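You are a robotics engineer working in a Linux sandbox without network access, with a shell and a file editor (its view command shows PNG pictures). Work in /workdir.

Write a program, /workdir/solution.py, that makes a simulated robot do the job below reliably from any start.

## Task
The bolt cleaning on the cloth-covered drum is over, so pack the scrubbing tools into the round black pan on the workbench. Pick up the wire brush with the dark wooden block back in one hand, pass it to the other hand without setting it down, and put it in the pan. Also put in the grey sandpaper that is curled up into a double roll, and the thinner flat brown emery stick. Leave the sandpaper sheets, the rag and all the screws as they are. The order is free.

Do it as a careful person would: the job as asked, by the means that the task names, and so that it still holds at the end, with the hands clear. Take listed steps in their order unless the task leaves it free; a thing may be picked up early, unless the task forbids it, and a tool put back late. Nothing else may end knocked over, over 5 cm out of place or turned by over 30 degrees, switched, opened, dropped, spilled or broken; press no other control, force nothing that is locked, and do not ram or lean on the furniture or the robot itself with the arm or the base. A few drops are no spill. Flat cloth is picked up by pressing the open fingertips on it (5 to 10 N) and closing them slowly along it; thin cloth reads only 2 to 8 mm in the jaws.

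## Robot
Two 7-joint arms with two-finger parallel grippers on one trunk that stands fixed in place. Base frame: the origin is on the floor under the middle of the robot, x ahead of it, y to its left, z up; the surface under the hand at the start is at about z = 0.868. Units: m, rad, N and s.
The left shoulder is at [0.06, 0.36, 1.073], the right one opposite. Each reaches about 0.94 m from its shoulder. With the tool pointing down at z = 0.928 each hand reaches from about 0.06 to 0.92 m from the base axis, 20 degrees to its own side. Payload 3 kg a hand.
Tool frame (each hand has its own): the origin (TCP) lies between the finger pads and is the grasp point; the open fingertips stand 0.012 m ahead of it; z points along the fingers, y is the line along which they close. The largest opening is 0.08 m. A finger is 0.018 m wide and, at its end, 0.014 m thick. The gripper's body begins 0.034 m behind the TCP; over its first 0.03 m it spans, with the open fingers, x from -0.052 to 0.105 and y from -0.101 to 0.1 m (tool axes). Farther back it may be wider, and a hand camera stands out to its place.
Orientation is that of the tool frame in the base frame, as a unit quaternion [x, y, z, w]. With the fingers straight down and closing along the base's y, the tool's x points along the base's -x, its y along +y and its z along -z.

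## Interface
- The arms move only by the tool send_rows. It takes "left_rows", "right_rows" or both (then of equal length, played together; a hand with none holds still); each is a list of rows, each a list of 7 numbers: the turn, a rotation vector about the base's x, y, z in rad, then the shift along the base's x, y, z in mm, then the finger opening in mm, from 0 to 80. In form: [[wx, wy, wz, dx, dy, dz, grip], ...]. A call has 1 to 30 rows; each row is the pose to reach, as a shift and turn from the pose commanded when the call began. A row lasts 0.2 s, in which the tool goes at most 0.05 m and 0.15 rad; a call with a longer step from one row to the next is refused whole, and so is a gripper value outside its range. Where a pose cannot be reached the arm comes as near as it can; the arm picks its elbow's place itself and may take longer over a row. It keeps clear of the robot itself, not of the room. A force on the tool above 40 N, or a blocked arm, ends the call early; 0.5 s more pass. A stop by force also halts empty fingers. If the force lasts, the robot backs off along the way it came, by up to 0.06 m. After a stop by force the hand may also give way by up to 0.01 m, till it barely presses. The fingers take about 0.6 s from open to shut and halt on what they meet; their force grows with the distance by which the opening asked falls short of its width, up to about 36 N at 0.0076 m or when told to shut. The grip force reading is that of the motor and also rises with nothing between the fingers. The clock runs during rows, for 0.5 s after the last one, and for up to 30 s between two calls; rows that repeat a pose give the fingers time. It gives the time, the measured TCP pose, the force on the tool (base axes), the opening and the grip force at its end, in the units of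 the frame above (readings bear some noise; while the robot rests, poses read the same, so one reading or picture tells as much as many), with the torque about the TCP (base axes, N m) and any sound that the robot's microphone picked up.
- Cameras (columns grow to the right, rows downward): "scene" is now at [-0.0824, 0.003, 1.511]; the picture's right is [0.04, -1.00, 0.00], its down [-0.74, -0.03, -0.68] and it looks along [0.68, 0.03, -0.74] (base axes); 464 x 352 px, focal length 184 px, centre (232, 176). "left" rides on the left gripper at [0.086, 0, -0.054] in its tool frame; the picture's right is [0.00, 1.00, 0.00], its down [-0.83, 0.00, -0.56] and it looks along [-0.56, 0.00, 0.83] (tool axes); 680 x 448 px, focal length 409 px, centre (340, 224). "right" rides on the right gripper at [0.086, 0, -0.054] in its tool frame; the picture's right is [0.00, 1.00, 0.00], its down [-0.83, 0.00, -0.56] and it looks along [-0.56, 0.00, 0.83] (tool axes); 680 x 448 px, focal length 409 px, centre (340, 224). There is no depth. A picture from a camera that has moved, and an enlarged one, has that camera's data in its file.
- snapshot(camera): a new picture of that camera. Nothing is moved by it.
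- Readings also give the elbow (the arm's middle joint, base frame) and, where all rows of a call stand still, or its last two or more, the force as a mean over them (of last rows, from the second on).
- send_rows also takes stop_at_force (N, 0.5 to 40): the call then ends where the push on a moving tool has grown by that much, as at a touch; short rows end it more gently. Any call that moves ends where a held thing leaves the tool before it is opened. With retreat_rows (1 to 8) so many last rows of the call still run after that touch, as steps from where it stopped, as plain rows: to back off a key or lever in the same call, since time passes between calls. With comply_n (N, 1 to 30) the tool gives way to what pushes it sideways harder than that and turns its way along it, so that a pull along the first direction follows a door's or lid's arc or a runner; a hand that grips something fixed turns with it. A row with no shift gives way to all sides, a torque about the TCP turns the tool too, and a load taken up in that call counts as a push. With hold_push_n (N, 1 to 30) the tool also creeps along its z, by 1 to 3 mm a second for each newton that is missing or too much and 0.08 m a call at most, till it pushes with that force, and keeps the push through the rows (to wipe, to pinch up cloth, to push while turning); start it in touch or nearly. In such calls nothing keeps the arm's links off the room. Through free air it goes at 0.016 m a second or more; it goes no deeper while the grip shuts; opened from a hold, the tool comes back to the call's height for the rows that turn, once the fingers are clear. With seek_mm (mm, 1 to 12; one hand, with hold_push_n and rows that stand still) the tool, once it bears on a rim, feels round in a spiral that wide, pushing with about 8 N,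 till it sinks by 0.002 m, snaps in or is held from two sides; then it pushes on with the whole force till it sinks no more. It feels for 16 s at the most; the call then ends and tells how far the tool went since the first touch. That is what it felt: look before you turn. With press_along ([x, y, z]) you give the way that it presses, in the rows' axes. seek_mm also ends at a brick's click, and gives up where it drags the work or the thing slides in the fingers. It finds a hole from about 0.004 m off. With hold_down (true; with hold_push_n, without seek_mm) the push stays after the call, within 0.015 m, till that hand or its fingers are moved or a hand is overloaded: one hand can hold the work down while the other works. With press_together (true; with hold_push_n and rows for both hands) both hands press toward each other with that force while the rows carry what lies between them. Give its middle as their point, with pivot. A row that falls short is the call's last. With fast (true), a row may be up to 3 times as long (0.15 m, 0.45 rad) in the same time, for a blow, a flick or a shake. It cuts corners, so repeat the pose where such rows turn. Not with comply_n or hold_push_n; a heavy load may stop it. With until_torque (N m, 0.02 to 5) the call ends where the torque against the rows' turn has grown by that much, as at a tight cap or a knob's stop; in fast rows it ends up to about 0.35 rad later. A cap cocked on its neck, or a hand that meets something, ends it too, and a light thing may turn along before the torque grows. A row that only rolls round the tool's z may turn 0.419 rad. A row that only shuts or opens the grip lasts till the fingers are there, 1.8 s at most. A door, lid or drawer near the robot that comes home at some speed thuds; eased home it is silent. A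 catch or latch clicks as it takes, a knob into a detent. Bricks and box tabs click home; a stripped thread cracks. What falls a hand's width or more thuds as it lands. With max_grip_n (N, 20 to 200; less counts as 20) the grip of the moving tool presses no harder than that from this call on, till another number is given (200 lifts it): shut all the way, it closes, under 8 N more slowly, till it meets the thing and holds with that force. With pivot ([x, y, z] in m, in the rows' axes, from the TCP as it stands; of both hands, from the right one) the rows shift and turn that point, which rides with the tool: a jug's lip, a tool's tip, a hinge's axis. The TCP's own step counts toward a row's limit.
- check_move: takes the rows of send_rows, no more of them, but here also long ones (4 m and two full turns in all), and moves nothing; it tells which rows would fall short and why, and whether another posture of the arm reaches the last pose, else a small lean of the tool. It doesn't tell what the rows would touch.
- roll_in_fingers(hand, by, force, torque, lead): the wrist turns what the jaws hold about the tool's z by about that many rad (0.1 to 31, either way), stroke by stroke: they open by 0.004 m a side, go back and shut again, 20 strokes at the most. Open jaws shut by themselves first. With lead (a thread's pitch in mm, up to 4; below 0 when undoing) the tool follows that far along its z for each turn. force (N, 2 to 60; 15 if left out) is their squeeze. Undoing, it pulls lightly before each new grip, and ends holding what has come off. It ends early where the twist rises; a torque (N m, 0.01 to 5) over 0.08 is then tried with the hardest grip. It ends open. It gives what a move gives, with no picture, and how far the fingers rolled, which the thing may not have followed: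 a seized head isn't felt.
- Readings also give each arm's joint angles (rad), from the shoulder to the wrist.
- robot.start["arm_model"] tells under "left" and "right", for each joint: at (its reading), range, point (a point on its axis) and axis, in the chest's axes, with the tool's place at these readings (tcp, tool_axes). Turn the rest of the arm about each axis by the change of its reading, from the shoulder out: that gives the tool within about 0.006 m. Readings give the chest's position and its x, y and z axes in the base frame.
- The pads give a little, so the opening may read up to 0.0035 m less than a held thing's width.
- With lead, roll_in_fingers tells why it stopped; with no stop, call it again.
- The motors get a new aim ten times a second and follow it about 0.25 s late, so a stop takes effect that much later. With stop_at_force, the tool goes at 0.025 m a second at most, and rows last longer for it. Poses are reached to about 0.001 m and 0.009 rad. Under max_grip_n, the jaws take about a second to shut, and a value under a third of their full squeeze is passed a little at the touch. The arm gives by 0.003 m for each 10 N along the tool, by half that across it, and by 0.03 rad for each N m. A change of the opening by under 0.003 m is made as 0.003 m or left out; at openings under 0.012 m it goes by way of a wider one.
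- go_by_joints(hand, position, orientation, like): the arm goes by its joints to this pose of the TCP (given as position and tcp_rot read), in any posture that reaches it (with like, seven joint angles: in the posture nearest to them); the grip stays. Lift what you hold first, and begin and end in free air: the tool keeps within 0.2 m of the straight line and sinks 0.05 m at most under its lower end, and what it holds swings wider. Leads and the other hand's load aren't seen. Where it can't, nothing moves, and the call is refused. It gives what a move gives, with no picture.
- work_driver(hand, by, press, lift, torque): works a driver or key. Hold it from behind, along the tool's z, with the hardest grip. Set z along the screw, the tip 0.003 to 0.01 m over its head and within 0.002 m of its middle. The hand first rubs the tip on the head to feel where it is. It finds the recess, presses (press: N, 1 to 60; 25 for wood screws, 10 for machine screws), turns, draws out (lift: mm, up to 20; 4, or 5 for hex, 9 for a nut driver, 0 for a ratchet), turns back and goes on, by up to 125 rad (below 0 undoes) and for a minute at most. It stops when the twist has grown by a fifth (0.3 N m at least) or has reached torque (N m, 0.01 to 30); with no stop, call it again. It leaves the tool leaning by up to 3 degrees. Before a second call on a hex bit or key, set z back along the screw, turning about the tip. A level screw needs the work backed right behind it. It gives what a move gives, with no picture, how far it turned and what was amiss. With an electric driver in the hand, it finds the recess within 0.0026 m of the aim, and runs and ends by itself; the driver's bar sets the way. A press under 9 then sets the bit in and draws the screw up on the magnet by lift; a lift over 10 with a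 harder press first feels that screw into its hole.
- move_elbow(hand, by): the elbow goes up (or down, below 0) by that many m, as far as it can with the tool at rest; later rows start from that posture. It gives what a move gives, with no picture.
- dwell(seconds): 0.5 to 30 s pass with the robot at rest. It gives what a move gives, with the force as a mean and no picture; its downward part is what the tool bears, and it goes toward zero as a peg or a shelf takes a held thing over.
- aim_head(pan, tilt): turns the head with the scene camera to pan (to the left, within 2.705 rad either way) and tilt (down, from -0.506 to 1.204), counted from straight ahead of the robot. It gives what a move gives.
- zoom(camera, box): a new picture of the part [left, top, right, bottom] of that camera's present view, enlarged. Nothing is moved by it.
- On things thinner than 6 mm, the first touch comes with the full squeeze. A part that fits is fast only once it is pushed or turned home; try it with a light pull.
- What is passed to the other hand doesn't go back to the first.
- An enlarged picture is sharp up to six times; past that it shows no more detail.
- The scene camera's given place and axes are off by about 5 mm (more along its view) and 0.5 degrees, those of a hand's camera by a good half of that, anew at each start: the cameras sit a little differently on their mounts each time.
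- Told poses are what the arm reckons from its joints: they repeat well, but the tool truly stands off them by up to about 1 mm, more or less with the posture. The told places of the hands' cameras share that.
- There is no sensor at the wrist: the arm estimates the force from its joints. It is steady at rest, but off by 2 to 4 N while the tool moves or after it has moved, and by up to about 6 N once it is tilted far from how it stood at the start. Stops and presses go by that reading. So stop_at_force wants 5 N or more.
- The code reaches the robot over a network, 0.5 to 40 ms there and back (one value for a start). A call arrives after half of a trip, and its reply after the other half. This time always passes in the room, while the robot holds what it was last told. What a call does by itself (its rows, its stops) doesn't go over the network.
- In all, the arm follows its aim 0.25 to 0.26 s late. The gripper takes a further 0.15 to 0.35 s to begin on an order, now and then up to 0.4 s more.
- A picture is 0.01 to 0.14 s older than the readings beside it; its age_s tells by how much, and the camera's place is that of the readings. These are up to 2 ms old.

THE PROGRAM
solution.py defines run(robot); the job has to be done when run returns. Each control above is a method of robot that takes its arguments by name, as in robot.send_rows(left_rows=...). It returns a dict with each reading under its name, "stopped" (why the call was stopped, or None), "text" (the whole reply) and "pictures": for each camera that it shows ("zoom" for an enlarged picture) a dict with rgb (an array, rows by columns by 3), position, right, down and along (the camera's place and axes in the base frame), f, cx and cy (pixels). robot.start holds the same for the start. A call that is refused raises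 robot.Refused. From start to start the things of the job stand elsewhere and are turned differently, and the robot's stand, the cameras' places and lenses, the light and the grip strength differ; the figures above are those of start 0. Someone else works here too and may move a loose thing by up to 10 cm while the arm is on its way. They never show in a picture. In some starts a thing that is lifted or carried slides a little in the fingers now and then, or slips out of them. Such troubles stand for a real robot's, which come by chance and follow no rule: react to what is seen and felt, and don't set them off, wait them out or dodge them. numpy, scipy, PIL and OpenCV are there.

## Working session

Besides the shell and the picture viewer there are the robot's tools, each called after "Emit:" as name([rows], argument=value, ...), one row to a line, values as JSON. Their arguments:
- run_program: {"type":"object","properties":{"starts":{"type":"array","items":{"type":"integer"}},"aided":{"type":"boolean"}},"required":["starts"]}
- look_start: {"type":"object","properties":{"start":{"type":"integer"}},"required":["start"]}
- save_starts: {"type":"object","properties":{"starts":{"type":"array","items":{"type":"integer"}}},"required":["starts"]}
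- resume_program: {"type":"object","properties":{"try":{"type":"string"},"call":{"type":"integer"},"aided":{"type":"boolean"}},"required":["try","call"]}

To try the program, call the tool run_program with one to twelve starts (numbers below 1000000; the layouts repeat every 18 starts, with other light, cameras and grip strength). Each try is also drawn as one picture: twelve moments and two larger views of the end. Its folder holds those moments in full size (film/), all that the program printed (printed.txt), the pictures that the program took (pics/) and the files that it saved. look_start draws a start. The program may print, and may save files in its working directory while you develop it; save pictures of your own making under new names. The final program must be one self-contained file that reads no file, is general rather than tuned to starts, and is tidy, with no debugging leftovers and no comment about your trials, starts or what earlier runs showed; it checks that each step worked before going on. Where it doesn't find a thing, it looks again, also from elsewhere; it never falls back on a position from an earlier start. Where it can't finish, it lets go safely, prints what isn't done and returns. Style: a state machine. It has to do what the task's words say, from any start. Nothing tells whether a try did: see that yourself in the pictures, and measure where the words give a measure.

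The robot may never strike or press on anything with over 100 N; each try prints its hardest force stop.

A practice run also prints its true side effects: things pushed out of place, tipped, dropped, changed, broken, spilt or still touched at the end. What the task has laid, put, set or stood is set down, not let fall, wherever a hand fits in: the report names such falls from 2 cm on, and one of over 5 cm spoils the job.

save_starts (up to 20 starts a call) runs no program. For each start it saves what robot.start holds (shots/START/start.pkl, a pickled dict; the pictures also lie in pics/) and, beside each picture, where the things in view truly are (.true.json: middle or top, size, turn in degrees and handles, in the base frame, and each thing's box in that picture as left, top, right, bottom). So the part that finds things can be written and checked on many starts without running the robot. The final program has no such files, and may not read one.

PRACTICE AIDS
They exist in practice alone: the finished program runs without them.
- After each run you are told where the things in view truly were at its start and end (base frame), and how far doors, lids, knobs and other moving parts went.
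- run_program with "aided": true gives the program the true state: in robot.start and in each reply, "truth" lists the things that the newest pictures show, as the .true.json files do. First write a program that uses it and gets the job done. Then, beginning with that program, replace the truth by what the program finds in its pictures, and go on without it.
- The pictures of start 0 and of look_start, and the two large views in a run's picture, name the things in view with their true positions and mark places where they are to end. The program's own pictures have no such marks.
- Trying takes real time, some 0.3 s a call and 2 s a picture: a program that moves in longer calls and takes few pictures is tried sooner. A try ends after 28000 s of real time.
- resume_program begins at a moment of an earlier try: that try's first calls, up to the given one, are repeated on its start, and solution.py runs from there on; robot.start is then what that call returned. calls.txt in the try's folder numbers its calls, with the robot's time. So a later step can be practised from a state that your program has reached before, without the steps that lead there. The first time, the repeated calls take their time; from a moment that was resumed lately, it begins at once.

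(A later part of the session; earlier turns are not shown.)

View /workdir/runs/041_start2019/film.png

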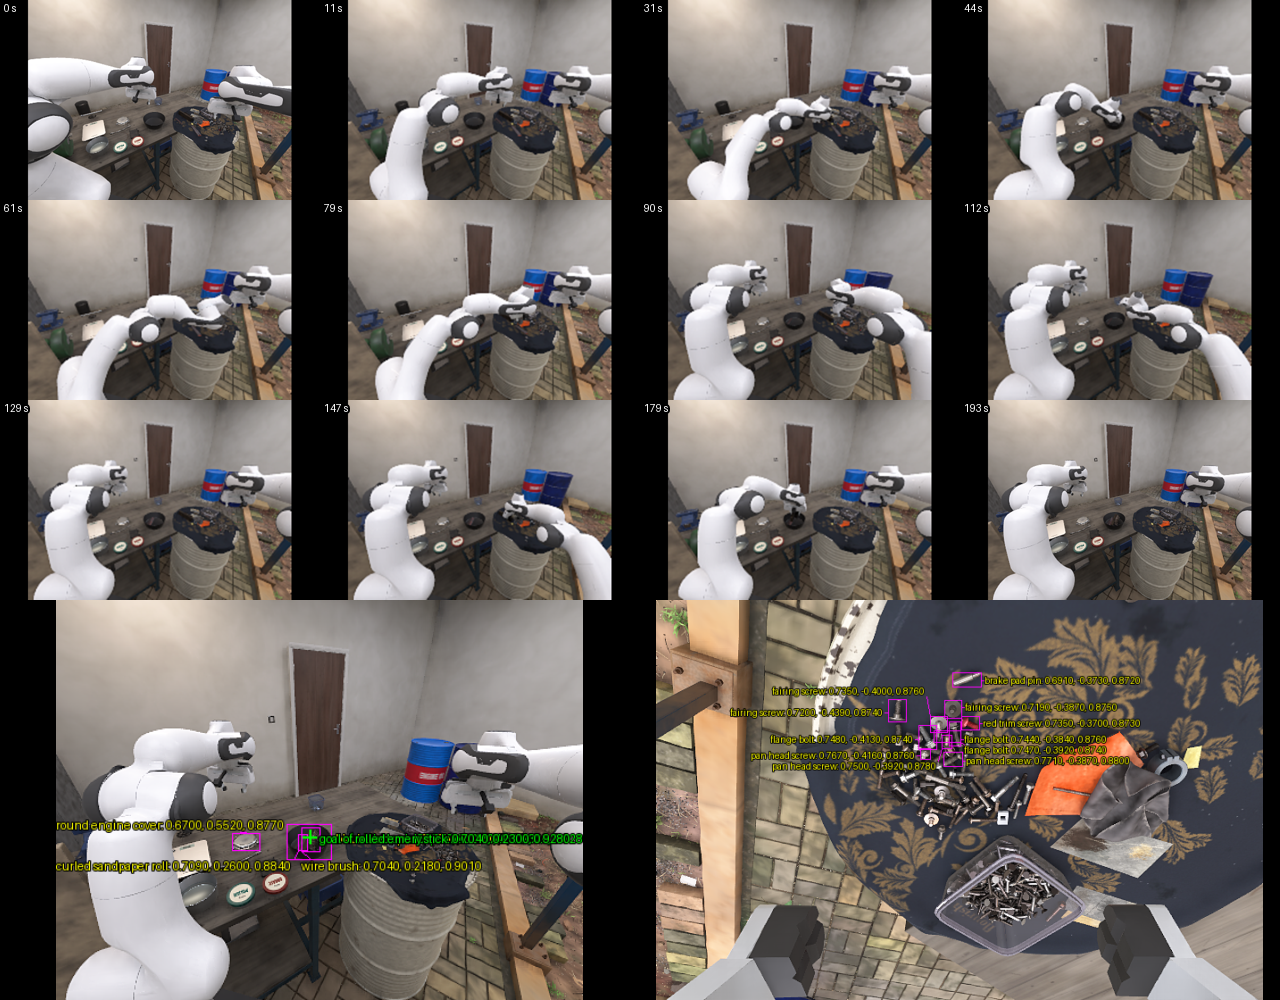

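Emit:
run_program(starts=[2025,2026,2027,2028,2029,2030,2031,2032,2033])

```text
start 2025: the program ran to its end; ended at 150 s after 80 calls; force stops 0; side effects: none; picture: runs/042_start2025/film.png
truly, at the start (base frame, m): wire brush middle [0.728, -0.251, 0.893], turned 2.0 degrees; black drain pan middle [0.824, 0.031, 0.901], turned 157.0 degrees; curled sandpaper roll middle [0.537, -0.127, 0.877], turned -54.0 degrees; rolled emery stick middle [0.718, -0.14, 0.874], turned 175.0 degrees; red trim screw middle [0.417, -0.358, 0.873], turned 106.0 degrees; flange bolt middle [0.413, -0.374, 0.876], turned 58.0 degrees; pan head screw middle [0.429, -0.396, 0.88], turned 28.0 degrees; pan head screw middle [0.411, -0.385, 0.878], turned -134.0 degrees; long bolt middle [0.435, -0.382, 0.873], turned 36.0 degrees; fairing screw middle [0.393, -0.358, 0.875], turned 84.0 degrees; pan head screw middle [0.429, -0.384, 0.872], turned 47.0 degrees; flange bolt middle [0.409, -0.383, 0.874], turned 120.0 degrees; fairing screw middle [0.395, -0.379, 0.876], turned 92.0 degrees; flange bolt middle [0.42, -0.402, 0.874], turned -7.0 degrees; hex bolt middle [0.498, -0.385, 0.873], turned -178.0 degrees; flange bolt middle [0.433, -0.402, 0.873], turned 73.0 degrees
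truly, at the end (base frame, m): wire brush middle [0.829, 0.039, 0.899], turned -10.0 degrees; black drain pan middle [0.827, 0.03, 0.901], turned 157.0 degrees; curled sandpaper roll middle [0.818, -0.012, 0.884], turned -18.0 degrees; rolled emery stick middle [0.806, -0.024, 0.877], turned 163.0 degrees; polish tin lid middle [0.728, 0.431, 0.889], turned 86.0 degrees; grease tin lid middle [0.705, 0.308, 0.889], turned 86.0 degrees; polish tin middle [0.728, 0.431, 0.878], turned 86.0 degrees; worn grey sandpaper middle [0.663, -0.354, 0.869], its own corners [[0.735, -0.36, 0.869], [0.714, -0.297, 0.869], [0.597, -0.352, 0.869], [0.606, -0.406, 0.869]], 100% lying open; grease tin middle [0.705, 0.308, 0.878], turned 86.0 degrees; grey polishing rag middle [0.612, -0.3, 0.881], its own corners [[0.623, -0.359, 0.871], [0.669, -0.285, 0.873], [0.563, -0.279, 0.873], [0.58, -0.337, 0.878]], 100% lying open; square screw tub middle [0.605, -0.482, 0.898], turned 91.0 degrees; long bolt middle [0.705, -0.477, 0.874], turned 22.0 degrees; grey sandpaper strip middle [0.748, -0.429, 0.869], its own corners [[0.807, -0.435, 0.874], [0.786, -0.387, 0.869], [0.688, -0.425, 0.869], [0.71, -0.468, 0.869]], 100% lying open; tan sandpaper strip middle [0.757, -0.452, 0.869], its own corners [[0.795, -0.453, 0.872], [0.791, -0.423, 0.869], [0.716, -0.451, 0.869], [0.727, -0.482, 0.869]], 100% lying open; printed cover cloth middle [0.566, -0.33, 0.87], its own corners [[0.781, -0.547, 0.868], [0.804, -0.143, 0.868], [0.333, -0.134, 0.825], [0.364, -0.555, 0.834]], 95% lying open; cast alloy bracket middle [0.61, -0.256, 0.878], turned 144.0 degrees
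The emery stick is in the pan.
The sandpaper roll is in the pan.
The wire brush is in the pan.

start 2026: the program ran to its end; ended at 143 s after 84 calls; force stops 0; side effects: none; picture: runs/042_start2026/film.png
truly, at the start (base frame, m): wire brush middle [0.695, -0.203, 0.893], turned 5.0 degrees; black drain pan middle [0.711, 0.139, 0.901], turned 10.0 degrees; curled sandpaper roll middle [0.367, -0.224, 0.877], turned 20.0 degrees; rolled emery stick middle [0.679, -0.093, 0.874], turned 178.0 degrees; grey polishing rag middle [0.582, -0.258, 0.881], its own corners [[0.597, -0.316, 0.871], [0.638, -0.241, 0.875], [0.532, -0.24, 0.873], [0.552, -0.297, 0.878]], 99% lying open; worn grey sandpaper middle [0.636, -0.309, 0.869], its own corners [[0.708, -0.311, 0.869], [0.683, -0.25, 0.869], [0.57, -0.311, 0.869], [0.582, -0.365, 0.869]], 100% lying open; square screw tub middle [0.585, -0.441, 0.898], turned 94.0 degrees; printed cover cloth middle [0.537, -0.291, 0.87], its own corners [[0.764, -0.496, 0.868], [0.764, -0.092, 0.869], [0.294, -0.108, 0.826], [0.348, -0.527, 0.834]], 95% lying open; cast alloy bracket middle [0.578, -0.214, 0.878], turned 147.0 degrees; orange fine sandpaper middle [0.523, -0.275, 0.872], its own corners [[0.568, -0.306, 0.869], [0.553, -0.223, 0.869], [0.49, -0.225, 0.888], [0.519, -0.357, 0.872]], 100% lying open; long bolt middle [0.684, -0.43, 0.874], turned 25.0 degrees; grey sandpaper strip middle [0.725, -0.379, 0.869], its own corners [[0.784, -0.382, 0.874], [0.76, -0.336, 0.869], [0.664, -0.379, 0.869], [0.689, -0.421, 0.869]], 100% lying open; tan sandpaper strip middle [0.735, -0.402, 0.869], its own corners [[0.773, -0.401, 0.872], [0.767, -0.371, 0.869], [0.694, -0.404, 0.869], [0.706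, -0.434, 0.869]], 100% lying open; yellow paper scrap middle [0.581, -0.182, 0.869], its own corners [[0.586, -0.197, 0.869], [0.597, -0.182, 0.869], [0.575, -0.168, 0.869], [0.567, -0.181, 0.869]], 100% lying open; grease tin lid middle [0.641, 0.353, 0.889], turned 89.0 degrees; grease tin middle [0.641, 0.353, 0.878], turned 89.0 degrees
truly, at the end (base frame, m): wire brush middle [0.71, 0.133, 0.904], turned 159.0 degrees; black drain pan middle [0.712, 0.14, 0.901], turned 10.0 degrees; curled sandpaper roll middle [0.696, 0.096, 0.88], turned -23.0 degrees; rolled emery stick middle [0.724, 0.184, 0.877], turned 161.0 degrees; polish tin lid middle [0.658, 0.478, 0.889], turned 89.0 degrees; polish tin middle [0.658, 0.478, 0.878], turned 89.0 degrees; long bolt middle [0.684, -0.43, 0.874], turned 25.0 degrees; grease tin lid middle [0.641, 0.353, 0.889], turned 89.0 degrees; square screw tub middle [0.585, -0.441, 0.898], turned 94.0 degrees; grey sandpaper strip middle [0.725, -0.379, 0.869], its own corners [[0.784, -0.382, 0.874], [0.76, -0.336, 0.869], [0.664, -0.379, 0.869], [0.689, -0.421, 0.869]], 100% lying open; tan sandpaper strip middle [0.735, -0.402, 0.869], its own corners [[0.773, -0.401, 0.872], [0.767, -0.371, 0.869], [0.694, -0.404, 0.869], [0.706, -0.434, 0.869]], 100% lying open; worn grey sandpaper middle [0.636, -0.309, 0.869], its own corners [[0.708, -0.312, 0.869], [0.683, -0.25, 0.869], [0.57, -0.311, 0.869], [0.582, -0.365, 0.869]], 100% lying open; grease tin middle [0.641, 0.353, 0.878], turned 89.0 degrees; steel wash pan middle [0.73, 0.612, 0.898], turned 89.0 degrees; nylon chain guide middle [0.744, 0.34, 0.877], turned 169.0 degrees; grey polishing rag middle [0.582, -0.258, 0.881], its own corners [[0.597, -0.316, 0.871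], [0.638, -0.24, 0.873], [0.532, -0.24, 0.873], [0.552, -0.297, 0.878]], 100% lying open
The emery stick is in the pan.
The sandpaper roll is in the pan.
The wire brush is in the pan.

start 2027: the program ran to its end; ended at 147 s after 80 calls; force stops 0; side effects: none; picture: runs/042_start2027/film.png
truly, at the start (base frame, m): wire brush middle [0.764, -0.179, 0.893], turned 11.0 degrees; black drain pan middle [0.788, 0.143, 0.901], turned -51.0 degrees; curled sandpaper roll middle [0.592, -0.077, 0.878], turned 65.0 degrees; rolled emery stick middle [0.737, -0.071, 0.874], turned -176.0 degrees; fairing screw middle [0.462, -0.159, 0.876], turned 95.0 degrees; flange bolt middle [0.608, -0.204, 0.874], turned 170.0 degrees; orange fine sandpaper middle [0.6, -0.268, 0.872], its own corners [[0.648, -0.294, 0.869], [0.625, -0.213, 0.869], [0.563, -0.222, 0.888], [0.604, -0.35, 0.872]], 100% lying open; cast alloy bracket middle [0.649, -0.202, 0.878], turned 153.0 degrees; red trim screw middle [0.473, -0.333, 0.873], turned 115.0 degrees; flange bolt middle [0.472, -0.35, 0.876], turned 67.0 degrees; fairing screw middle [0.451, -0.337, 0.875], turned 93.0 degrees; grey polishing rag middle [0.657, -0.246, 0.881], its own corners [[0.678, -0.302, 0.871], [0.711, -0.222, 0.875], [0.606, -0.233, 0.873], [0.631, -0.287, 0.878]], 99% lying open; printed cover cloth middle [0.616, -0.283, 0.87], its own corners [[0.863, -0.464, 0.868], [0.822, -0.061, 0.869], [0.356, -0.125, 0.825], [0.452, -0.536, 0.834]], 95% lying open; long bolt middle [0.496, -0.355, 0.873], turned 45.0 degrees; hex bolt middle [0.58, -0.332, 0.872], turned 44.0 degrees; pan head screw middle [0.472, -0.361, 0.878], turned -125.0 degrees
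truly, at the end (base frame, m): wire brush middle [0.786, 0.13, 0.898], turned -179.0 degrees; black drain pan middle [0.786, 0.146, 0.901], turned -51.0 degrees; curled sandpaper roll middle [0.795, 0.188, 0.884], turned 174.0 degrees; rolled emery stick middle [0.795, 0.205, 0.877], turned 172.0 degrees; polish tin lid middle [0.659, 0.495, 0.889], turned 95.0 degrees; square screw tub middle [0.679, -0.427, 0.898], turned 100.0 degrees; grease tin lid middle [0.654, 0.369, 0.889], turned 95.0 degrees; long bolt middle [0.776, -0.406, 0.874], turned 31.0 degrees; grease tin middle [0.654, 0.369, 0.878], turned 95.0 degrees; worn grey sandpaper middle [0.716, -0.291, 0.869], its own corners [[0.788, -0.286, 0.869], [0.757, -0.227, 0.869], [0.651, -0.299, 0.869], [0.668, -0.352, 0.869]], 100% lying open; grey polishing rag middle [0.657, -0.246, 0.881], its own corners [[0.678, -0.302, 0.871], [0.711, -0.222, 0.873], [0.606, -0.233, 0.873], [0.631, -0.287, 0.878]], 100% lying open; printed cover cloth middle [0.616, -0.283, 0.87], its own corners [[0.863, -0.464, 0.868], [0.823, -0.061, 0.868], [0.356, -0.125, 0.825], [0.452, -0.536, 0.834]], 95% lying open; steel wash pan middle [0.717, 0.635, 0.898], turned 95.0 degrees; nylon chain guide middle [0.759, 0.366, 0.877], turned 175.0 degrees; orange fine sandpaper middle [0.6, -0.268, 0.872], its own corners [[0.648, -0.294, 0.869], [0.625, -0.213, 0.869], [0.563, -0.222, 0.888], [0.604, -0.35, 0.872]], 100% lying open; grey sandpaper strip middle [0.811, -0.352, 0.869], its own corners [[0.871, -0.349, 0.874], [0.842, -0.305, 0.869], [0.752, -0.357, 0.869], [0.78, -0.396, 0.869]], 100% lying open
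The emery stick is in the pan.
The sandpaper roll is in the pan.
The wire brush is in the pan.

start 2028: the program ran to its end; ended at 160 s after 82 calls; force stops 0; side effects: none; picture: runs/042_start2028/film.png
truly, at the start (base frame, m): wire brush middle [0.748, -0.229, 0.893], turned 5.0 degrees; black drain pan middle [0.877, 0.064, 0.901], turned 127.0 degrees; curled sandpaper roll middle [0.537, -0.131, 0.877], turned -140.0 degrees; rolled emery stick middle [0.732, -0.119, 0.874], turned 178.0 degrees; orange fine sandpaper middle [0.576, -0.301, 0.872], its own corners [[0.621, -0.332, 0.869], [0.607, -0.249, 0.869], [0.544, -0.251, 0.888], [0.572, -0.383, 0.872]], 100% lying open; hex bolt middle [0.549, -0.362, 0.872], turned 38.0 degrees; printed cover cloth middle [0.591, -0.317, 0.87], its own corners [[0.818, -0.522, 0.868], [0.818, -0.118, 0.869], [0.348, -0.134, 0.825], [0.402, -0.553, 0.834]], 95% lying open; long bolt middle [0.54, -0.369, 0.872], turned -150.0 degrees; grey polishing rag middle [0.635, -0.284, 0.881], its own corners [[0.65, -0.342, 0.871], [0.691, -0.266, 0.875], [0.585, -0.266, 0.873], [0.605, -0.323, 0.878]], 99% lying open; pan head screw middle [0.559, -0.385, 0.872], turned 44.0 degrees; hex bolt middle [0.526, -0.375, 0.873], turned -175.0 degrees; pan head screw middle [0.537, -0.397, 0.875], turned 98.0 degrees; threaded rod middle [0.617, -0.3, 0.871], turned 21.0 degrees; pan head screw middle [0.54, -0.404, 0.872], turned 156.0 degrees; flange bolt middle [0.507, -0.392, 0.873], turned -96.0 degrees; clip nut middle [0.557, -0.404, 0.871], turned 137.0 degrees
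truly, at the end (base frame, m): wire brush middle [0.877, 0.075, 0.9], turned -6.0 degrees; black drain pan middle [0.876, 0.063, 0.901], turned 127.0 degrees; curled sandpaper roll middle [0.868, 0.021, 0.88], turned 166.0 degrees; rolled emery stick middle [0.888, 0.113, 0.877], turned 165.0 degrees; polish tin lid middle [0.711, 0.452, 0.889], turned 89.0 degrees; grease tin lid middle [0.694, 0.327, 0.889], turned 89.0 degrees; square screw tub middle [0.639, -0.467, 0.898], turned 94.0 degrees; polish tin middle [0.711, 0.452, 0.878], turned 89.0 degrees; grease tin middle [0.694, 0.327, 0.878], turned 89.0 degrees; worn grey sandpaper middle [0.689, -0.335, 0.869], its own corners [[0.762, -0.337, 0.869], [0.737, -0.276, 0.869], [0.624, -0.337, 0.869], [0.635, -0.391, 0.869]], 100% lying open; grey polishing rag middle [0.635, -0.284, 0.881], its own corners [[0.65, -0.342, 0.871], [0.691, -0.266, 0.873], [0.585, -0.266, 0.873], [0.605, -0.323, 0.878]], 100% lying open; long bolt middle [0.738, -0.456, 0.874], turned 25.0 degrees; grey sandpaper strip middle [0.778, -0.405, 0.869], its own corners [[0.838, -0.408, 0.874], [0.814, -0.362, 0.869], [0.718, -0.405, 0.869], [0.742, -0.447, 0.869]], 100% lying open; printed cover cloth middle [0.591, -0.317, 0.87], its own corners [[0.818, -0.522, 0.868], [0.819, -0.117, 0.869], [0.348, -0.134, 0.825], [0.402, -0.553, 0.834]], 95% lying open; tan sandpaper strip middle [0.789, -0.428, 0.869], its own corners [[0.827, -0.427, 0.872], [0.821, -0.397, 0.869], [0.748, -0.43, 0.869], [0.76, -0.46, 0.869]], 100% lying open; orange fine sandpaper middle [0.576, -0.301, 0.872], its own corners [[0.621, -0.332, 0.869], [0.607, -0.249, 0.869], [0.544, -0.251, 0.888], [0.572, -0.383, 0.872]], 100% lying open
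The emery stick is in the pan.
The sandpaper roll is in the pan.
The wire brush is in the pan.

start 2029: the program ran to its end; ended at 144 s after 82 calls; force stops 0; side effects: none; picture: runs/042_start2029/film.png
truly, at the start (base frame, m): wire brush middle [0.667, -0.212, 0.893], turned 4.0 degrees; black drain pan middle [0.749, 0.121, 0.901], turned 107.0 degrees; curled sandpaper roll middle [0.525, -0.112, 0.877], turned -34.0 degrees; rolled emery stick middle [0.653, -0.101, 0.874], turned 177.0 degrees; orange fine sandpaper middle [0.493, -0.28, 0.872], its own corners [[0.537, -0.312, 0.869], [0.525, -0.228, 0.869], [0.462, -0.229, 0.888], [0.487, -0.362, 0.872]], 100% lying open; hex bolt middle [0.465, -0.341, 0.872], turned 37.0 degrees; long bolt middle [0.456, -0.347, 0.872], turned -151.0 degrees; hex bolt middle [0.442, -0.353, 0.873], turned -176.0 degrees; printed cover cloth middle [0.508, -0.297, 0.87], its own corners [[0.73, -0.506, 0.868], [0.739, -0.102, 0.869], [0.268, -0.108, 0.825], [0.313, -0.528, 0.834]], 95% lying open; pan head screw middle [0.452, -0.375, 0.875], turned 97.0 degrees; pan head screw middle [0.474, -0.364, 0.872], turned 43.0 degrees; flange bolt middle [0.422, -0.37, 0.873], turned -97.0 degrees; grey polishing rag middle [0.553, -0.265, 0.881], its own corners [[0.566, -0.323, 0.871], [0.609, -0.248, 0.875], [0.503, -0.246, 0.873], [0.522, -0.303, 0.878]], 99% lying open; long bolt middle [0.429, -0.38, 0.872], turned -101.0 degrees; flange bolt middle [0.428, -0.4, 0.877], turned 34.0 degrees; pan head screw middle [0.455, -0.382, 0.872], turned 155.0 degrees
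truly, at the end (base frame, m): wire brush middle [0.745, 0.112, 0.899], turned 170.0 degrees; black drain pan middle [0.747, 0.122, 0.901], turned 107.0 degrees; curled sandpaper roll middle [0.764, 0.165, 0.88], turned -19.0 degrees; rolled emery stick middle [0.727, 0.076, 0.877], turned 161.0 degrees; polish tin lid middle [0.644, 0.47, 0.889], turned 88.0 degrees; polish tin middle [0.644, 0.47, 0.878], turned 88.0 degrees; grey sandpaper strip middle [0.693, -0.389, 0.869], its own corners [[0.753, -0.393, 0.874], [0.729, -0.346, 0.869], [0.633, -0.387, 0.869], [0.656, -0.429, 0.869]], 100% lying open; grease tin lid middle [0.624, 0.346, 0.889], turned 88.0 degrees; long bolt middle [0.651, -0.438, 0.874], turned 24.0 degrees; tan sandpaper strip middle [0.703, -0.412, 0.869], its own corners [[0.741, -0.411, 0.872], [0.736, -0.381, 0.869], [0.662, -0.412, 0.869], [0.674, -0.443, 0.869]], 100% lying open; grease tin middle [0.624, 0.346, 0.878], turned 88.0 degrees; worn grey sandpaper middle [0.606, -0.317, 0.869], its own corners [[0.678, -0.32, 0.869], [0.654, -0.259, 0.869], [0.54, -0.317, 0.869], [0.55, -0.371, 0.869]], 100% lying open; square screw tub middle [0.552, -0.447, 0.898], turned 93.0 degrees; nylon chain guide middle [0.728, 0.33, 0.877], turned 168.0 degrees; steel wash pan middle [0.719, 0.602, 0.898], turned 88.0 degrees; grey polishing rag middle [0.553, -0.265, 0.881], its own corners [[0.566, -0.323, 0.871], [0.609, -0.248, 0.873], [0.503, -0.246, 0.873], [0.522, -0.303, 0.878]], 100% lying open
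The emery stick is in the pan.
The sandpaper roll is in the pan.
The wire brush is in the pan.

start 2030: the program ran to its end; ended at 132 s after 82 calls; force stops 0; side effects: none; picture: runs/042_start2030/film.png
truly, at the start (base frame, m): wire brush middle [0.649, -0.207, 0.893], turned 3.0 degrees; black drain pan middle [0.76, 0.1, 0.901], turned -80.0 degrees; curled sandpaper roll middle [0.445, -0.098, 0.877], turned 102.0 degrees; rolled emery stick middle [0.637, -0.097, 0.874], turned 176.0 degrees; square screw tub middle [0.529, -0.44, 0.898], turned 92.0 degrees; long bolt middle [0.629, -0.434, 0.874], turned 23.0 degrees; worn grey sandpaper middle [0.585, -0.311, 0.869], its own corners [[0.657, -0.316, 0.869], [0.635, -0.254, 0.869], [0.52, -0.31, 0.869], [0.529, -0.365, 0.869]], 100% lying open; grey polishing rag middle [0.533, -0.258, 0.881], its own corners [[0.546, -0.317, 0.871], [0.59, -0.242, 0.875], [0.484, -0.238, 0.873], [0.502, -0.295, 0.878]], 99% lying open; printed cover cloth middle [0.488, -0.289, 0.87], its own corners [[0.706, -0.503, 0.868], [0.723, -0.099, 0.869], [0.252, -0.096, 0.825], [0.289, -0.516, 0.834]], 95% lying open; orange fine sandpaper middle [0.474, -0.272, 0.872], its own corners [[0.517, -0.305, 0.869], [0.506, -0.221, 0.869], [0.443, -0.221, 0.888], [0.466, -0.354, 0.872]], 100% lying open; grey sandpaper strip middle [0.671, -0.385, 0.869], its own corners [[0.731, -0.39, 0.874], [0.708, -0.343, 0.869], [0.611, -0.382, 0.869], [0.634, -0.424, 0.869]], 100% lying open; tan sandpaper strip middle [0.681, -0.408, 0.869], its own corners [[0.719, -0.408, 0.872], [0.714, -0.378, 0.869], [0.64, -0.408, 0.869], [0.651, -0.438, 0.869]], 100% lying open; cast alloy bracket middle [0.531, -0.214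, 0.878], turned 145.0 degrees; grease tin lid middle [0.617, 0.351, 0.889], turned 87.0 degrees; flange bolt middle [0.491, -0.21, 0.874], turned 162.0 degrees; grease tin middle [0.617, 0.351, 0.878], turned 87.0 degrees
truly, at the end (base frame, m): wire brush middle [0.761, 0.111, 0.901], turned -13.0 degrees; black drain pan middle [0.758, 0.101, 0.901], turned -80.0 degrees; curled sandpaper roll middle [0.739, 0.058, 0.88], turned 159.0 degrees; rolled emery stick middle [0.771, 0.147, 0.877], turned 160.0 degrees; polish tin lid middle [0.639, 0.475, 0.889], turned 87.0 degrees; grease tin lid middle [0.617, 0.351, 0.889], turned 87.0 degrees; polish tin middle [0.639, 0.475, 0.878], turned 87.0 degrees; grey sandpaper strip middle [0.671, -0.385, 0.869], its own corners [[0.731, -0.39, 0.874], [0.708, -0.343, 0.869], [0.611, -0.382, 0.869], [0.634, -0.424, 0.869]], 100% lying open; tan sandpaper strip middle [0.681, -0.408, 0.869], its own corners [[0.719, -0.408, 0.872], [0.714, -0.378, 0.869], [0.64, -0.408, 0.869], [0.651, -0.438, 0.869]], 100% lying open; long bolt middle [0.629, -0.434, 0.874], turned 23.0 degrees; grease tin middle [0.617, 0.351, 0.878], turned 87.0 degrees; nylon chain guide middle [0.72, 0.333, 0.877], turned 167.0 degrees; worn grey sandpaper middle [0.585, -0.311, 0.869], its own corners [[0.657, -0.316, 0.869], [0.635, -0.254, 0.869], [0.52, -0.31, 0.869], [0.529, -0.365, 0.869]], 100% lying open; square screw tub middle [0.529, -0.44, 0.898], turned 92.0 degrees; alloy brake lever middle [0.834, 0.421, 0.874], turned 95.0 degrees; steel wash pan middle [0.717, 0.606, 0.898], turned 87.0 degrees
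The emery stick is in the pan.
The sandpaper roll is in the pan.
The wire brush is in the pan.

start 2031: the program ran to its end; ended at 144 s after 86 calls; force stops 0; side effects: none; picture: runs/042_start2031/film.png
truly, at the start (base frame, m): wire brush middle [0.738, -0.085, 0.893], turned 10.0 degrees; black drain pan middle [0.807, 0.217, 0.901], turned 109.0 degrees; curled sandpaper roll middle [0.513, -0.061, 0.877], turned 150.0 degrees; rolled emery stick middle [0.712, 0.023, 0.874], turned -176.0 degrees; grease tin lid middle [0.634, 0.464, 0.889], turned 94.0 degrees; grey polishing rag middle [0.63, -0.15, 0.881], its own corners [[0.65, -0.207, 0.871], [0.685, -0.127, 0.875], [0.579, -0.137, 0.873], [0.604, -0.192, 0.878]], 99% lying open; orange fine sandpaper middle [0.573, -0.172, 0.872], its own corners [[0.621, -0.199, 0.869], [0.599, -0.117, 0.869], [0.536, -0.125, 0.888], [0.576, -0.254, 0.872]], 100% lying open; flange bolt middle [0.582, -0.108, 0.874], turned 170.0 degrees; cast alloy bracket middle [0.622, -0.107, 0.878], turned 152.0 degrees; grease tin middle [0.634, 0.464, 0.878], turned 94.0 degrees; threaded rod middle [0.614, -0.167, 0.871], turned 26.0 degrees; printed cover cloth middle [0.589, -0.187, 0.87], its own corners [[0.833, -0.371, 0.868], [0.797, 0.032, 0.869], [0.331, -0.026, 0.825], [0.422, -0.438, 0.834]], 95% lying open; hex bolt middle [0.552, -0.236, 0.872], turned 43.0 degrees; long bolt middle [0.543, -0.243, 0.872], turned -145.0 degrees; pan head screw middle [0.563, -0.257, 0.872], turned 49.0 degrees; hex bolt middle [0.53, -0.251, 0.873], turned -170.0 degrees
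truly, at the end (base frame, m): wire brush middle [0.808, 0.225, 0.901], turned -3.0 degrees; black drain pan middle [0.808, 0.216, 0.901], turned 109.0 degrees; curled sandpaper roll middle [0.796, 0.17, 0.88], turned 170.0 degrees; rolled emery stick middle [0.813, 0.263, 0.877], turned 169.0 degrees; polish tin lid middle [0.64, 0.59, 0.889], turned 94.0 degrees; square screw tub middle [0.65, -0.331, 0.898], turned 99.0 degrees; grease tin lid middle [0.634, 0.464, 0.889], turned 94.0 degrees; polish tin middle [0.64, 0.59, 0.878], turned 94.0 degrees; grease tin middle [0.634, 0.464, 0.878], turned 94.0 degrees; nylon chain guide middle [0.738, 0.46, 0.877], turned 174.0 degrees; long bolt middle [0.748, -0.312, 0.874], turned 30.0 degrees; alloy brake lever middle [0.84, 0.562, 0.874], turned 102.0 degrees; tan sandpaper strip middle [0.796, -0.28, 0.869], its own corners [[0.834, -0.275, 0.872], [0.825, -0.246, 0.869], [0.755, -0.285, 0.869], [0.77, -0.314, 0.869]], 100% lying open; steel wash pan middle [0.699, 0.73, 0.898], turned 94.0 degrees; grey sandpaper strip middle [0.783, -0.258, 0.869], its own corners [[0.843, -0.256, 0.873], [0.815, -0.211, 0.869], [0.724, -0.263, 0.869], [0.752, -0.302, 0.869]], 100% lying open; worn grey sandpaper middle [0.689, -0.196, 0.869], its own corners [[0.761, -0.192, 0.869], [0.731, -0.133, 0.869], [0.624, -0.204, 0.869], [0.64, -0.257, 0.869]], 100% lying open
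The emery stick is in the pan.
The sandpaper roll is in the pan.
The wire brush is in the pan.

start 2032: the program ran to its end; ended at 151 s after 80 calls; force stops 0; side effects: none; picture: runs/042_start2032/film.png
truly, at the start (base frame, m): wire brush middle [0.759, -0.254, 0.893], turned 5.0 degrees; black drain pan middle [0.81, 0.055, 0.901], turned -112.0 degrees; curled sandpaper roll middle [0.534, -0.179, 0.877], turned 122.0 degrees; rolled emery stick middle [0.743, -0.144, 0.874], turned 178.0 degrees; orange fine sandpaper middle [0.586, -0.324, 0.872], its own corners [[0.631, -0.356, 0.869], [0.617, -0.273, 0.869], [0.554, -0.275, 0.888], [0.581, -0.407, 0.872]], 100% lying open; hex bolt middle [0.559, -0.386, 0.872], turned 38.0 degrees; hex bolt middle [0.536, -0.399, 0.873], turned -175.0 degrees; long bolt middle [0.549, -0.392, 0.872], turned -150.0 degrees; long bolt middle [0.473, -0.4, 0.873], turned 39.0 degrees; printed cover cloth middle [0.601, -0.341, 0.87], its own corners [[0.826, -0.547, 0.868], [0.829, -0.143, 0.869], [0.359, -0.156, 0.826], [0.41, -0.576, 0.834]], 95% lying open; flange bolt middle [0.601, -0.262, 0.874], turned 164.0 degrees; flange bolt middle [0.516, -0.416, 0.873], turned -96.0 degrees; pan head screw middle [0.546, -0.421, 0.875], turned 98.0 degrees; pan head screw middle [0.568, -0.409, 0.872], turned 43.0 degrees; grey polishing rag middle [0.645, -0.309, 0.881], its own corners [[0.66, -0.367, 0.871], [0.701, -0.291, 0.875], [0.595, -0.29, 0.873], [0.615, -0.347, 0.878]], 99% lying open; long bolt middle [0.524, -0.425, 0.872], turned -100.0 degrees
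truly, at the end (base frame, m): wire brush middle [0.814, 0.069, 0.898], turned -9.0 degrees; black drain pan middle [0.812, 0.053, 0.901], turned -112.0 degrees; curled sandpaper roll middle [0.799, 0.008, 0.88], turned 165.0 degrees; rolled emery stick middle [0.832, 0.101, 0.877], turned 163.0 degrees; polish tin lid middle [0.725, 0.428, 0.889], turned 89.0 degrees; grease tin lid middle [0.707, 0.303, 0.889], turned 89.0 degrees; polish tin middle [0.725, 0.428, 0.878], turned 89.0 degrees; grey polishing rag middle [0.645, -0.309, 0.881], its own corners [[0.66, -0.367, 0.871], [0.701, -0.291, 0.873], [0.595, -0.29, 0.873], [0.615, -0.347, 0.878]], 100% lying open; worn grey sandpaper middle [0.699, -0.36, 0.869], its own corners [[0.771, -0.362, 0.869], [0.747, -0.301, 0.869], [0.633, -0.361, 0.869], [0.644, -0.415, 0.869]], 100% lying open; grease tin middle [0.707, 0.303, 0.878], turned 89.0 degrees; square screw tub middle [0.648, -0.491, 0.898], turned 94.0 degrees; printed cover cloth middle [0.601, -0.341, 0.87], its own corners [[0.826, -0.547, 0.868], [0.83, -0.142, 0.869], [0.359, -0.156, 0.825], [0.41, -0.576, 0.834]], 95% lying open; orange fine sandpaper middle [0.586, -0.324, 0.872], its own corners [[0.631, -0.356, 0.869], [0.617, -0.273, 0.869], [0.554, -0.275, 0.888], [0.581, -0.407, 0.872]], 100% lying open; long bolt middle [0.747, -0.481, 0.874], turned 25.0 degrees; cast alloy bracket middle [0.641, -0.265, 0.878], turned 147.0 degrees; grey sandpaper strip middle [0.787, -0.43, 0.869], its own corners [[0.847, -0.434, 0.874], [0.823, -0.387, 0.869], [0.727, -0.429, 0.869], [0.751, -0.471, 0.869]], 100% lying open
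The emery stick is in the pan.
The sandpaper roll is in the pan.
The wire brush is in the pan.

start 2033: the program ran to its end; ended at 137 s after 78 calls; force stops 0; side effects: none; picture: runs/042_start2033/film.png
truly, at the start (base frame, m): wire brush middle [0.826, -0.334, 0.893], turned 4.0 degrees; black drain pan middle [0.801, 0.014, 0.901], turned 88.0 degrees; curled sandpaper roll middle [0.524, -0.374, 0.877], turned 0.0 degrees; rolled emery stick middle [0.812, -0.224, 0.874], turned 177.0 degrees; fairing screw middle [0.51, -0.241, 0.875], turned 92.0 degrees; fairing screw middle [0.529, -0.279, 0.876], turned 88.0 degrees; brake pad pin middle [0.485, -0.425, 0.872], turned 156.0 degrees; fairing screw middle [0.496, -0.455, 0.875], turned 86.0 degrees; red trim screw middle [0.519, -0.453, 0.873], turned 109.0 degrees; flange bolt middle [0.516, -0.47, 0.876], turned 60.0 degrees; fairing screw middle [0.498, -0.476, 0.876], turned 95.0 degrees; pan head screw middle [0.514, -0.481, 0.878], turned -132.0 degrees; flange bolt middle [0.512, -0.479, 0.874], turned 123.0 degrees; fairing screw middle [0.46, -0.493, 0.874], turned -142.0 degrees; long bolt middle [0.539, -0.477, 0.873], turned 39.0 degrees; pan head screw middle [0.533, -0.491, 0.88], turned 30.0 degrees
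truly, at the end (base frame, m): wire brush middle [0.8, 0.0, 0.9], turned 165.0 degrees; black drain pan middle [0.804, 0.014, 0.901], turned 89.0 degrees; curled sandpaper roll middle [0.824, 0.06, 0.889], turned -22.0 degrees; rolled emery stick middle [0.823, 0.056, 0.877], turned 157.0 degrees; grey polishing rag middle [0.712, -0.388, 0.881], its own corners [[0.726, -0.446, 0.871], [0.768, -0.371, 0.873], [0.662, -0.369, 0.873], [0.681, -0.426, 0.878]], 100% lying open; cast alloy bracket middle [0.709, -0.344, 0.878], turned 146.0 degrees; flange bolt middle [0.668, -0.341, 0.874], turned 164.0 degrees; threaded rod middle [0.694, -0.403, 0.871], turned 41.0 degrees; orange fine sandpaper middle [0.653, -0.403, 0.872], its own corners [[0.697, -0.435, 0.869], [0.684, -0.352, 0.869], [0.621, -0.353, 0.888], [0.647, -0.485, 0.872]], 100% lying open; printed cover cloth middle [0.667, -0.42, 0.87], its own corners [[0.89, -0.629, 0.868], [0.898, -0.224, 0.868], [0.427, -0.233, 0.826], [0.474, -0.652, 0.834]], 95% lying open; polish tin lid middle [0.8, 0.347, 0.889], turned 88.0 degrees; yellow paper scrap middle [0.713, -0.312, 0.869], its own corners [[0.717, -0.327, 0.869], [0.729, -0.312, 0.869], [0.706, -0.298, 0.869], [0.699, -0.31, 0.869]], 100% lying open; hex bolt middle [0.625, -0.465, 0.872], turned 37.0 degrees; polish tin middle [0.8, 0.347, 0.878], turned 88.0 degrees; worn grey sandpaper middle [0.765, -0.44, 0.869], its own corners [[0.837, -0.443, 0.869], [0.814, -0.381, 0.869], [0.699, -0.44, 0.869], [0.71, -0.495, 0.869]], 100% lying open; pan head screw middle [0.634, -0.487, 0.872], turned 43.0 degrees
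The emery stick is in the pan.
The sandpaper roll is in the pan.
The wire brush is in the pan.
```

```bash
cd /workdir && ls runs/041_start2019/pics | grep png | tr '\n' ' '; python3 - <<'EOF'
import glob,cv2,numpy as np
tiles=[]
for d in sorted(glob.glob('/workdir/runs/04[12]_start*')):
    f=sorted(glob.glob(d+'/pics/*.png'))[-1]; im=cv2.imread(f); h,w=im.shape[:2]
    im=cv2.resize(im[:int(h*.92),w//2-int(h*.46):w//2+int(h*.46)],(250,250),interpolation=cv2.INTER_AREA)
    im=(255*(im/255.)**0.7).astype(np.uint8)
    cv2.putText(im,d[-4:],(4,16),0,0.55,(0,255,255),2); tiles.append(im)
cv2.imwrite('/workdir/tmp/final_pans.png',np.vstack([np.hstack(tiles[i:i+6]) for i in (0,6,12)]))
fs=sorted(glob.glob('/workdir/runs/041_start2019/pics/*.png')); t=[]
for f in fs[-20:]:
    im=cv2.resize(cv2.imread(f),(300,198),interpolation=cv2.INTER_AREA); cv2.putText(im,f.split('/')[-1][:-4],(4,16),0,0.5,(0,255,255),1); t.append(im)
t+=[t[0]*0]*(-len(t)%5)
cv2.imwrite('/workdir/tmp/slip2019.png',np.vstack([np.hstack(t[i:i+5]) for i in range(0,len(t),5)]))
EOF
md5sum solution.py runs/042_start2033/solution.py runs/041_start2016/solution.py
```

```text
000_left.png 000_right.png 000_scene.png 004_right.png 008_left.png 011_left.png 013_left.png 022_left.png 026_left.png 034_left.png 039_left.png 041_left.png 050_left.png 059_right.png 062_right.png 064_right.png 073_right.png 078_right.png 086_right.png 090_right.png 093_right.png 102_left.png 113_right.png 117_left.png 124_left.png 5daac9bdc2801a3623f2fc6e77412a17  solution.py
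5daac9bdc2801a3623f2fc6e77412a17  runs/042_start2033/solution.py
5daac9bdc2801a3623f2fc6e77412a17  runs/041_start2016/solution.py
```

View /workdir/tmp/final_pans.png

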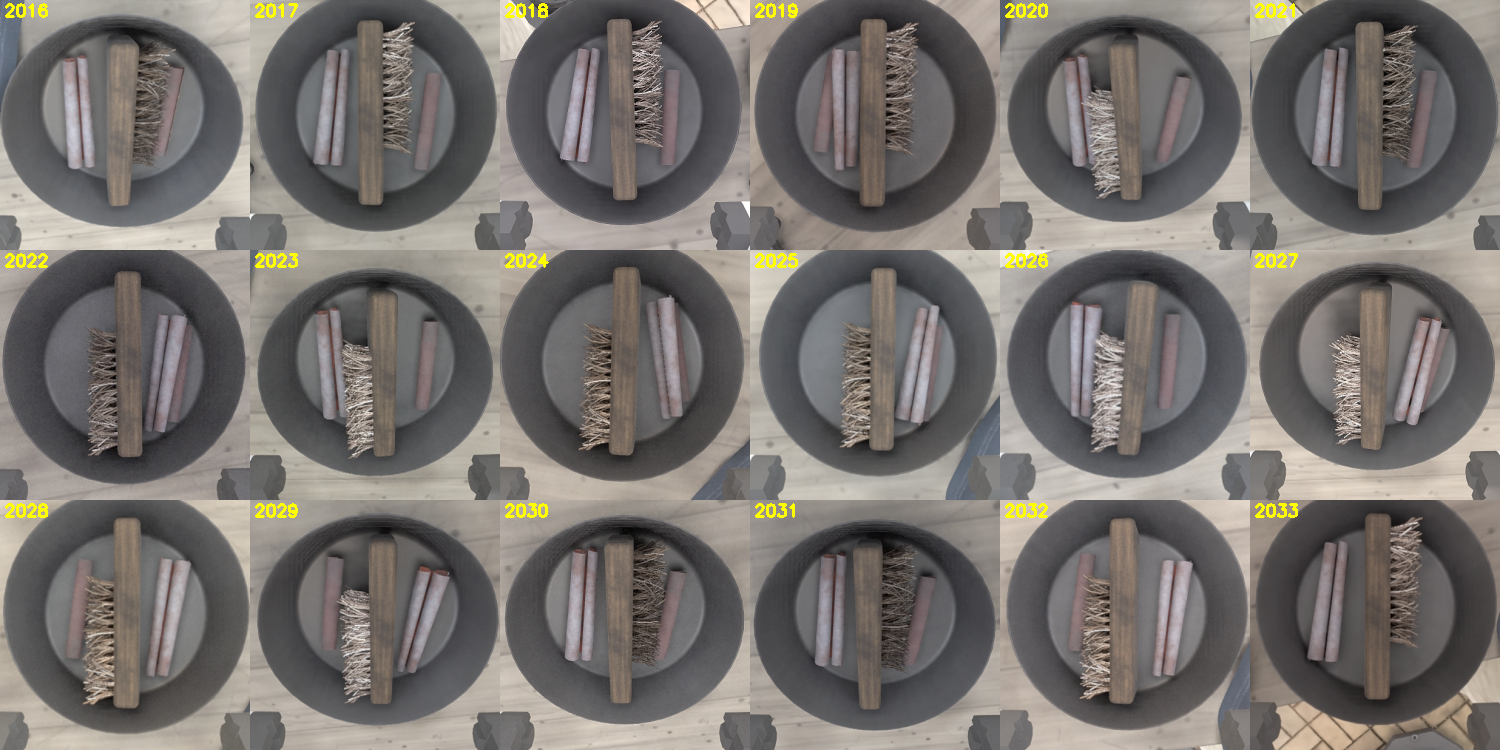

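View /workdir/tmp/slip2019.png

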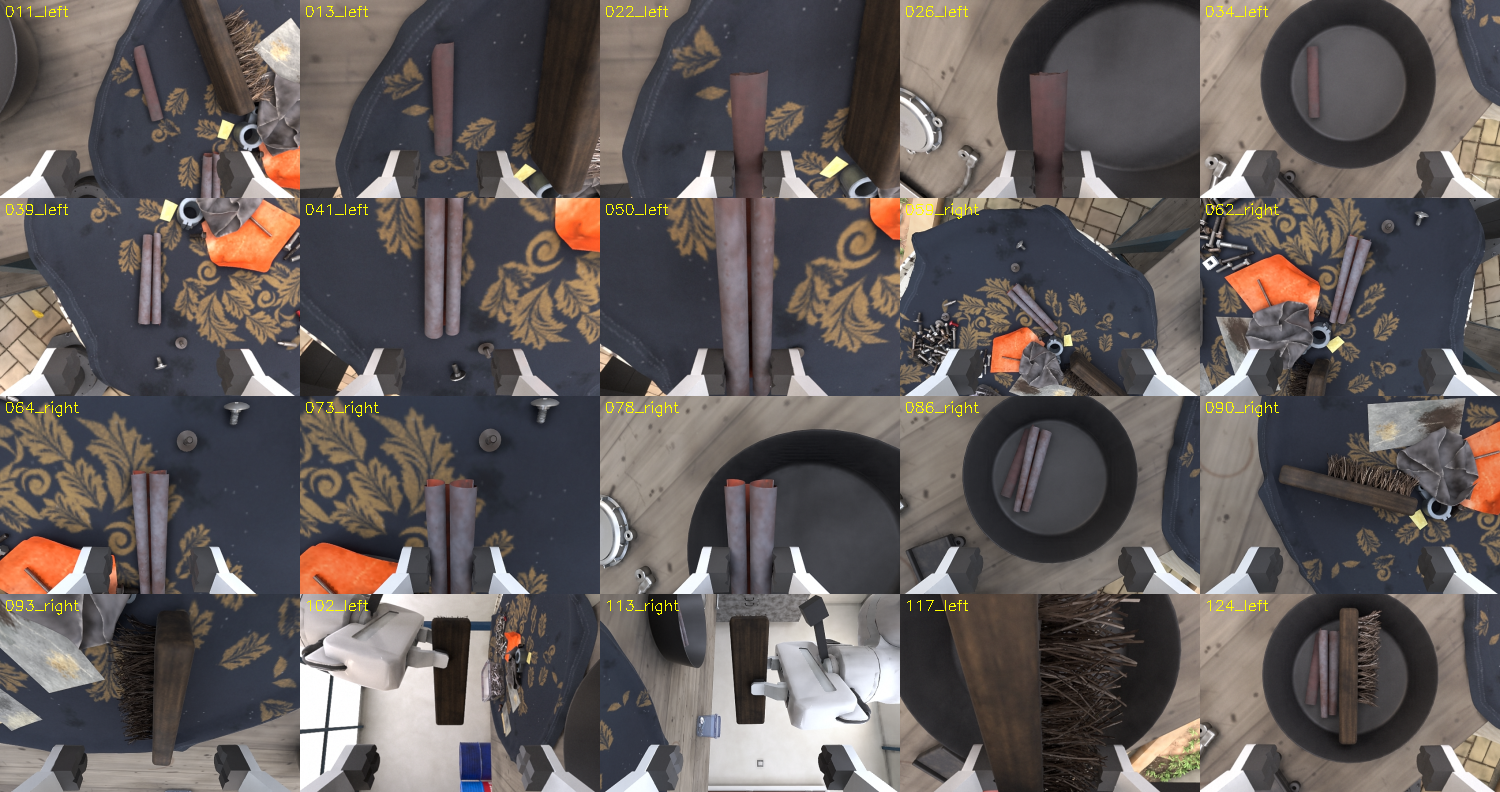

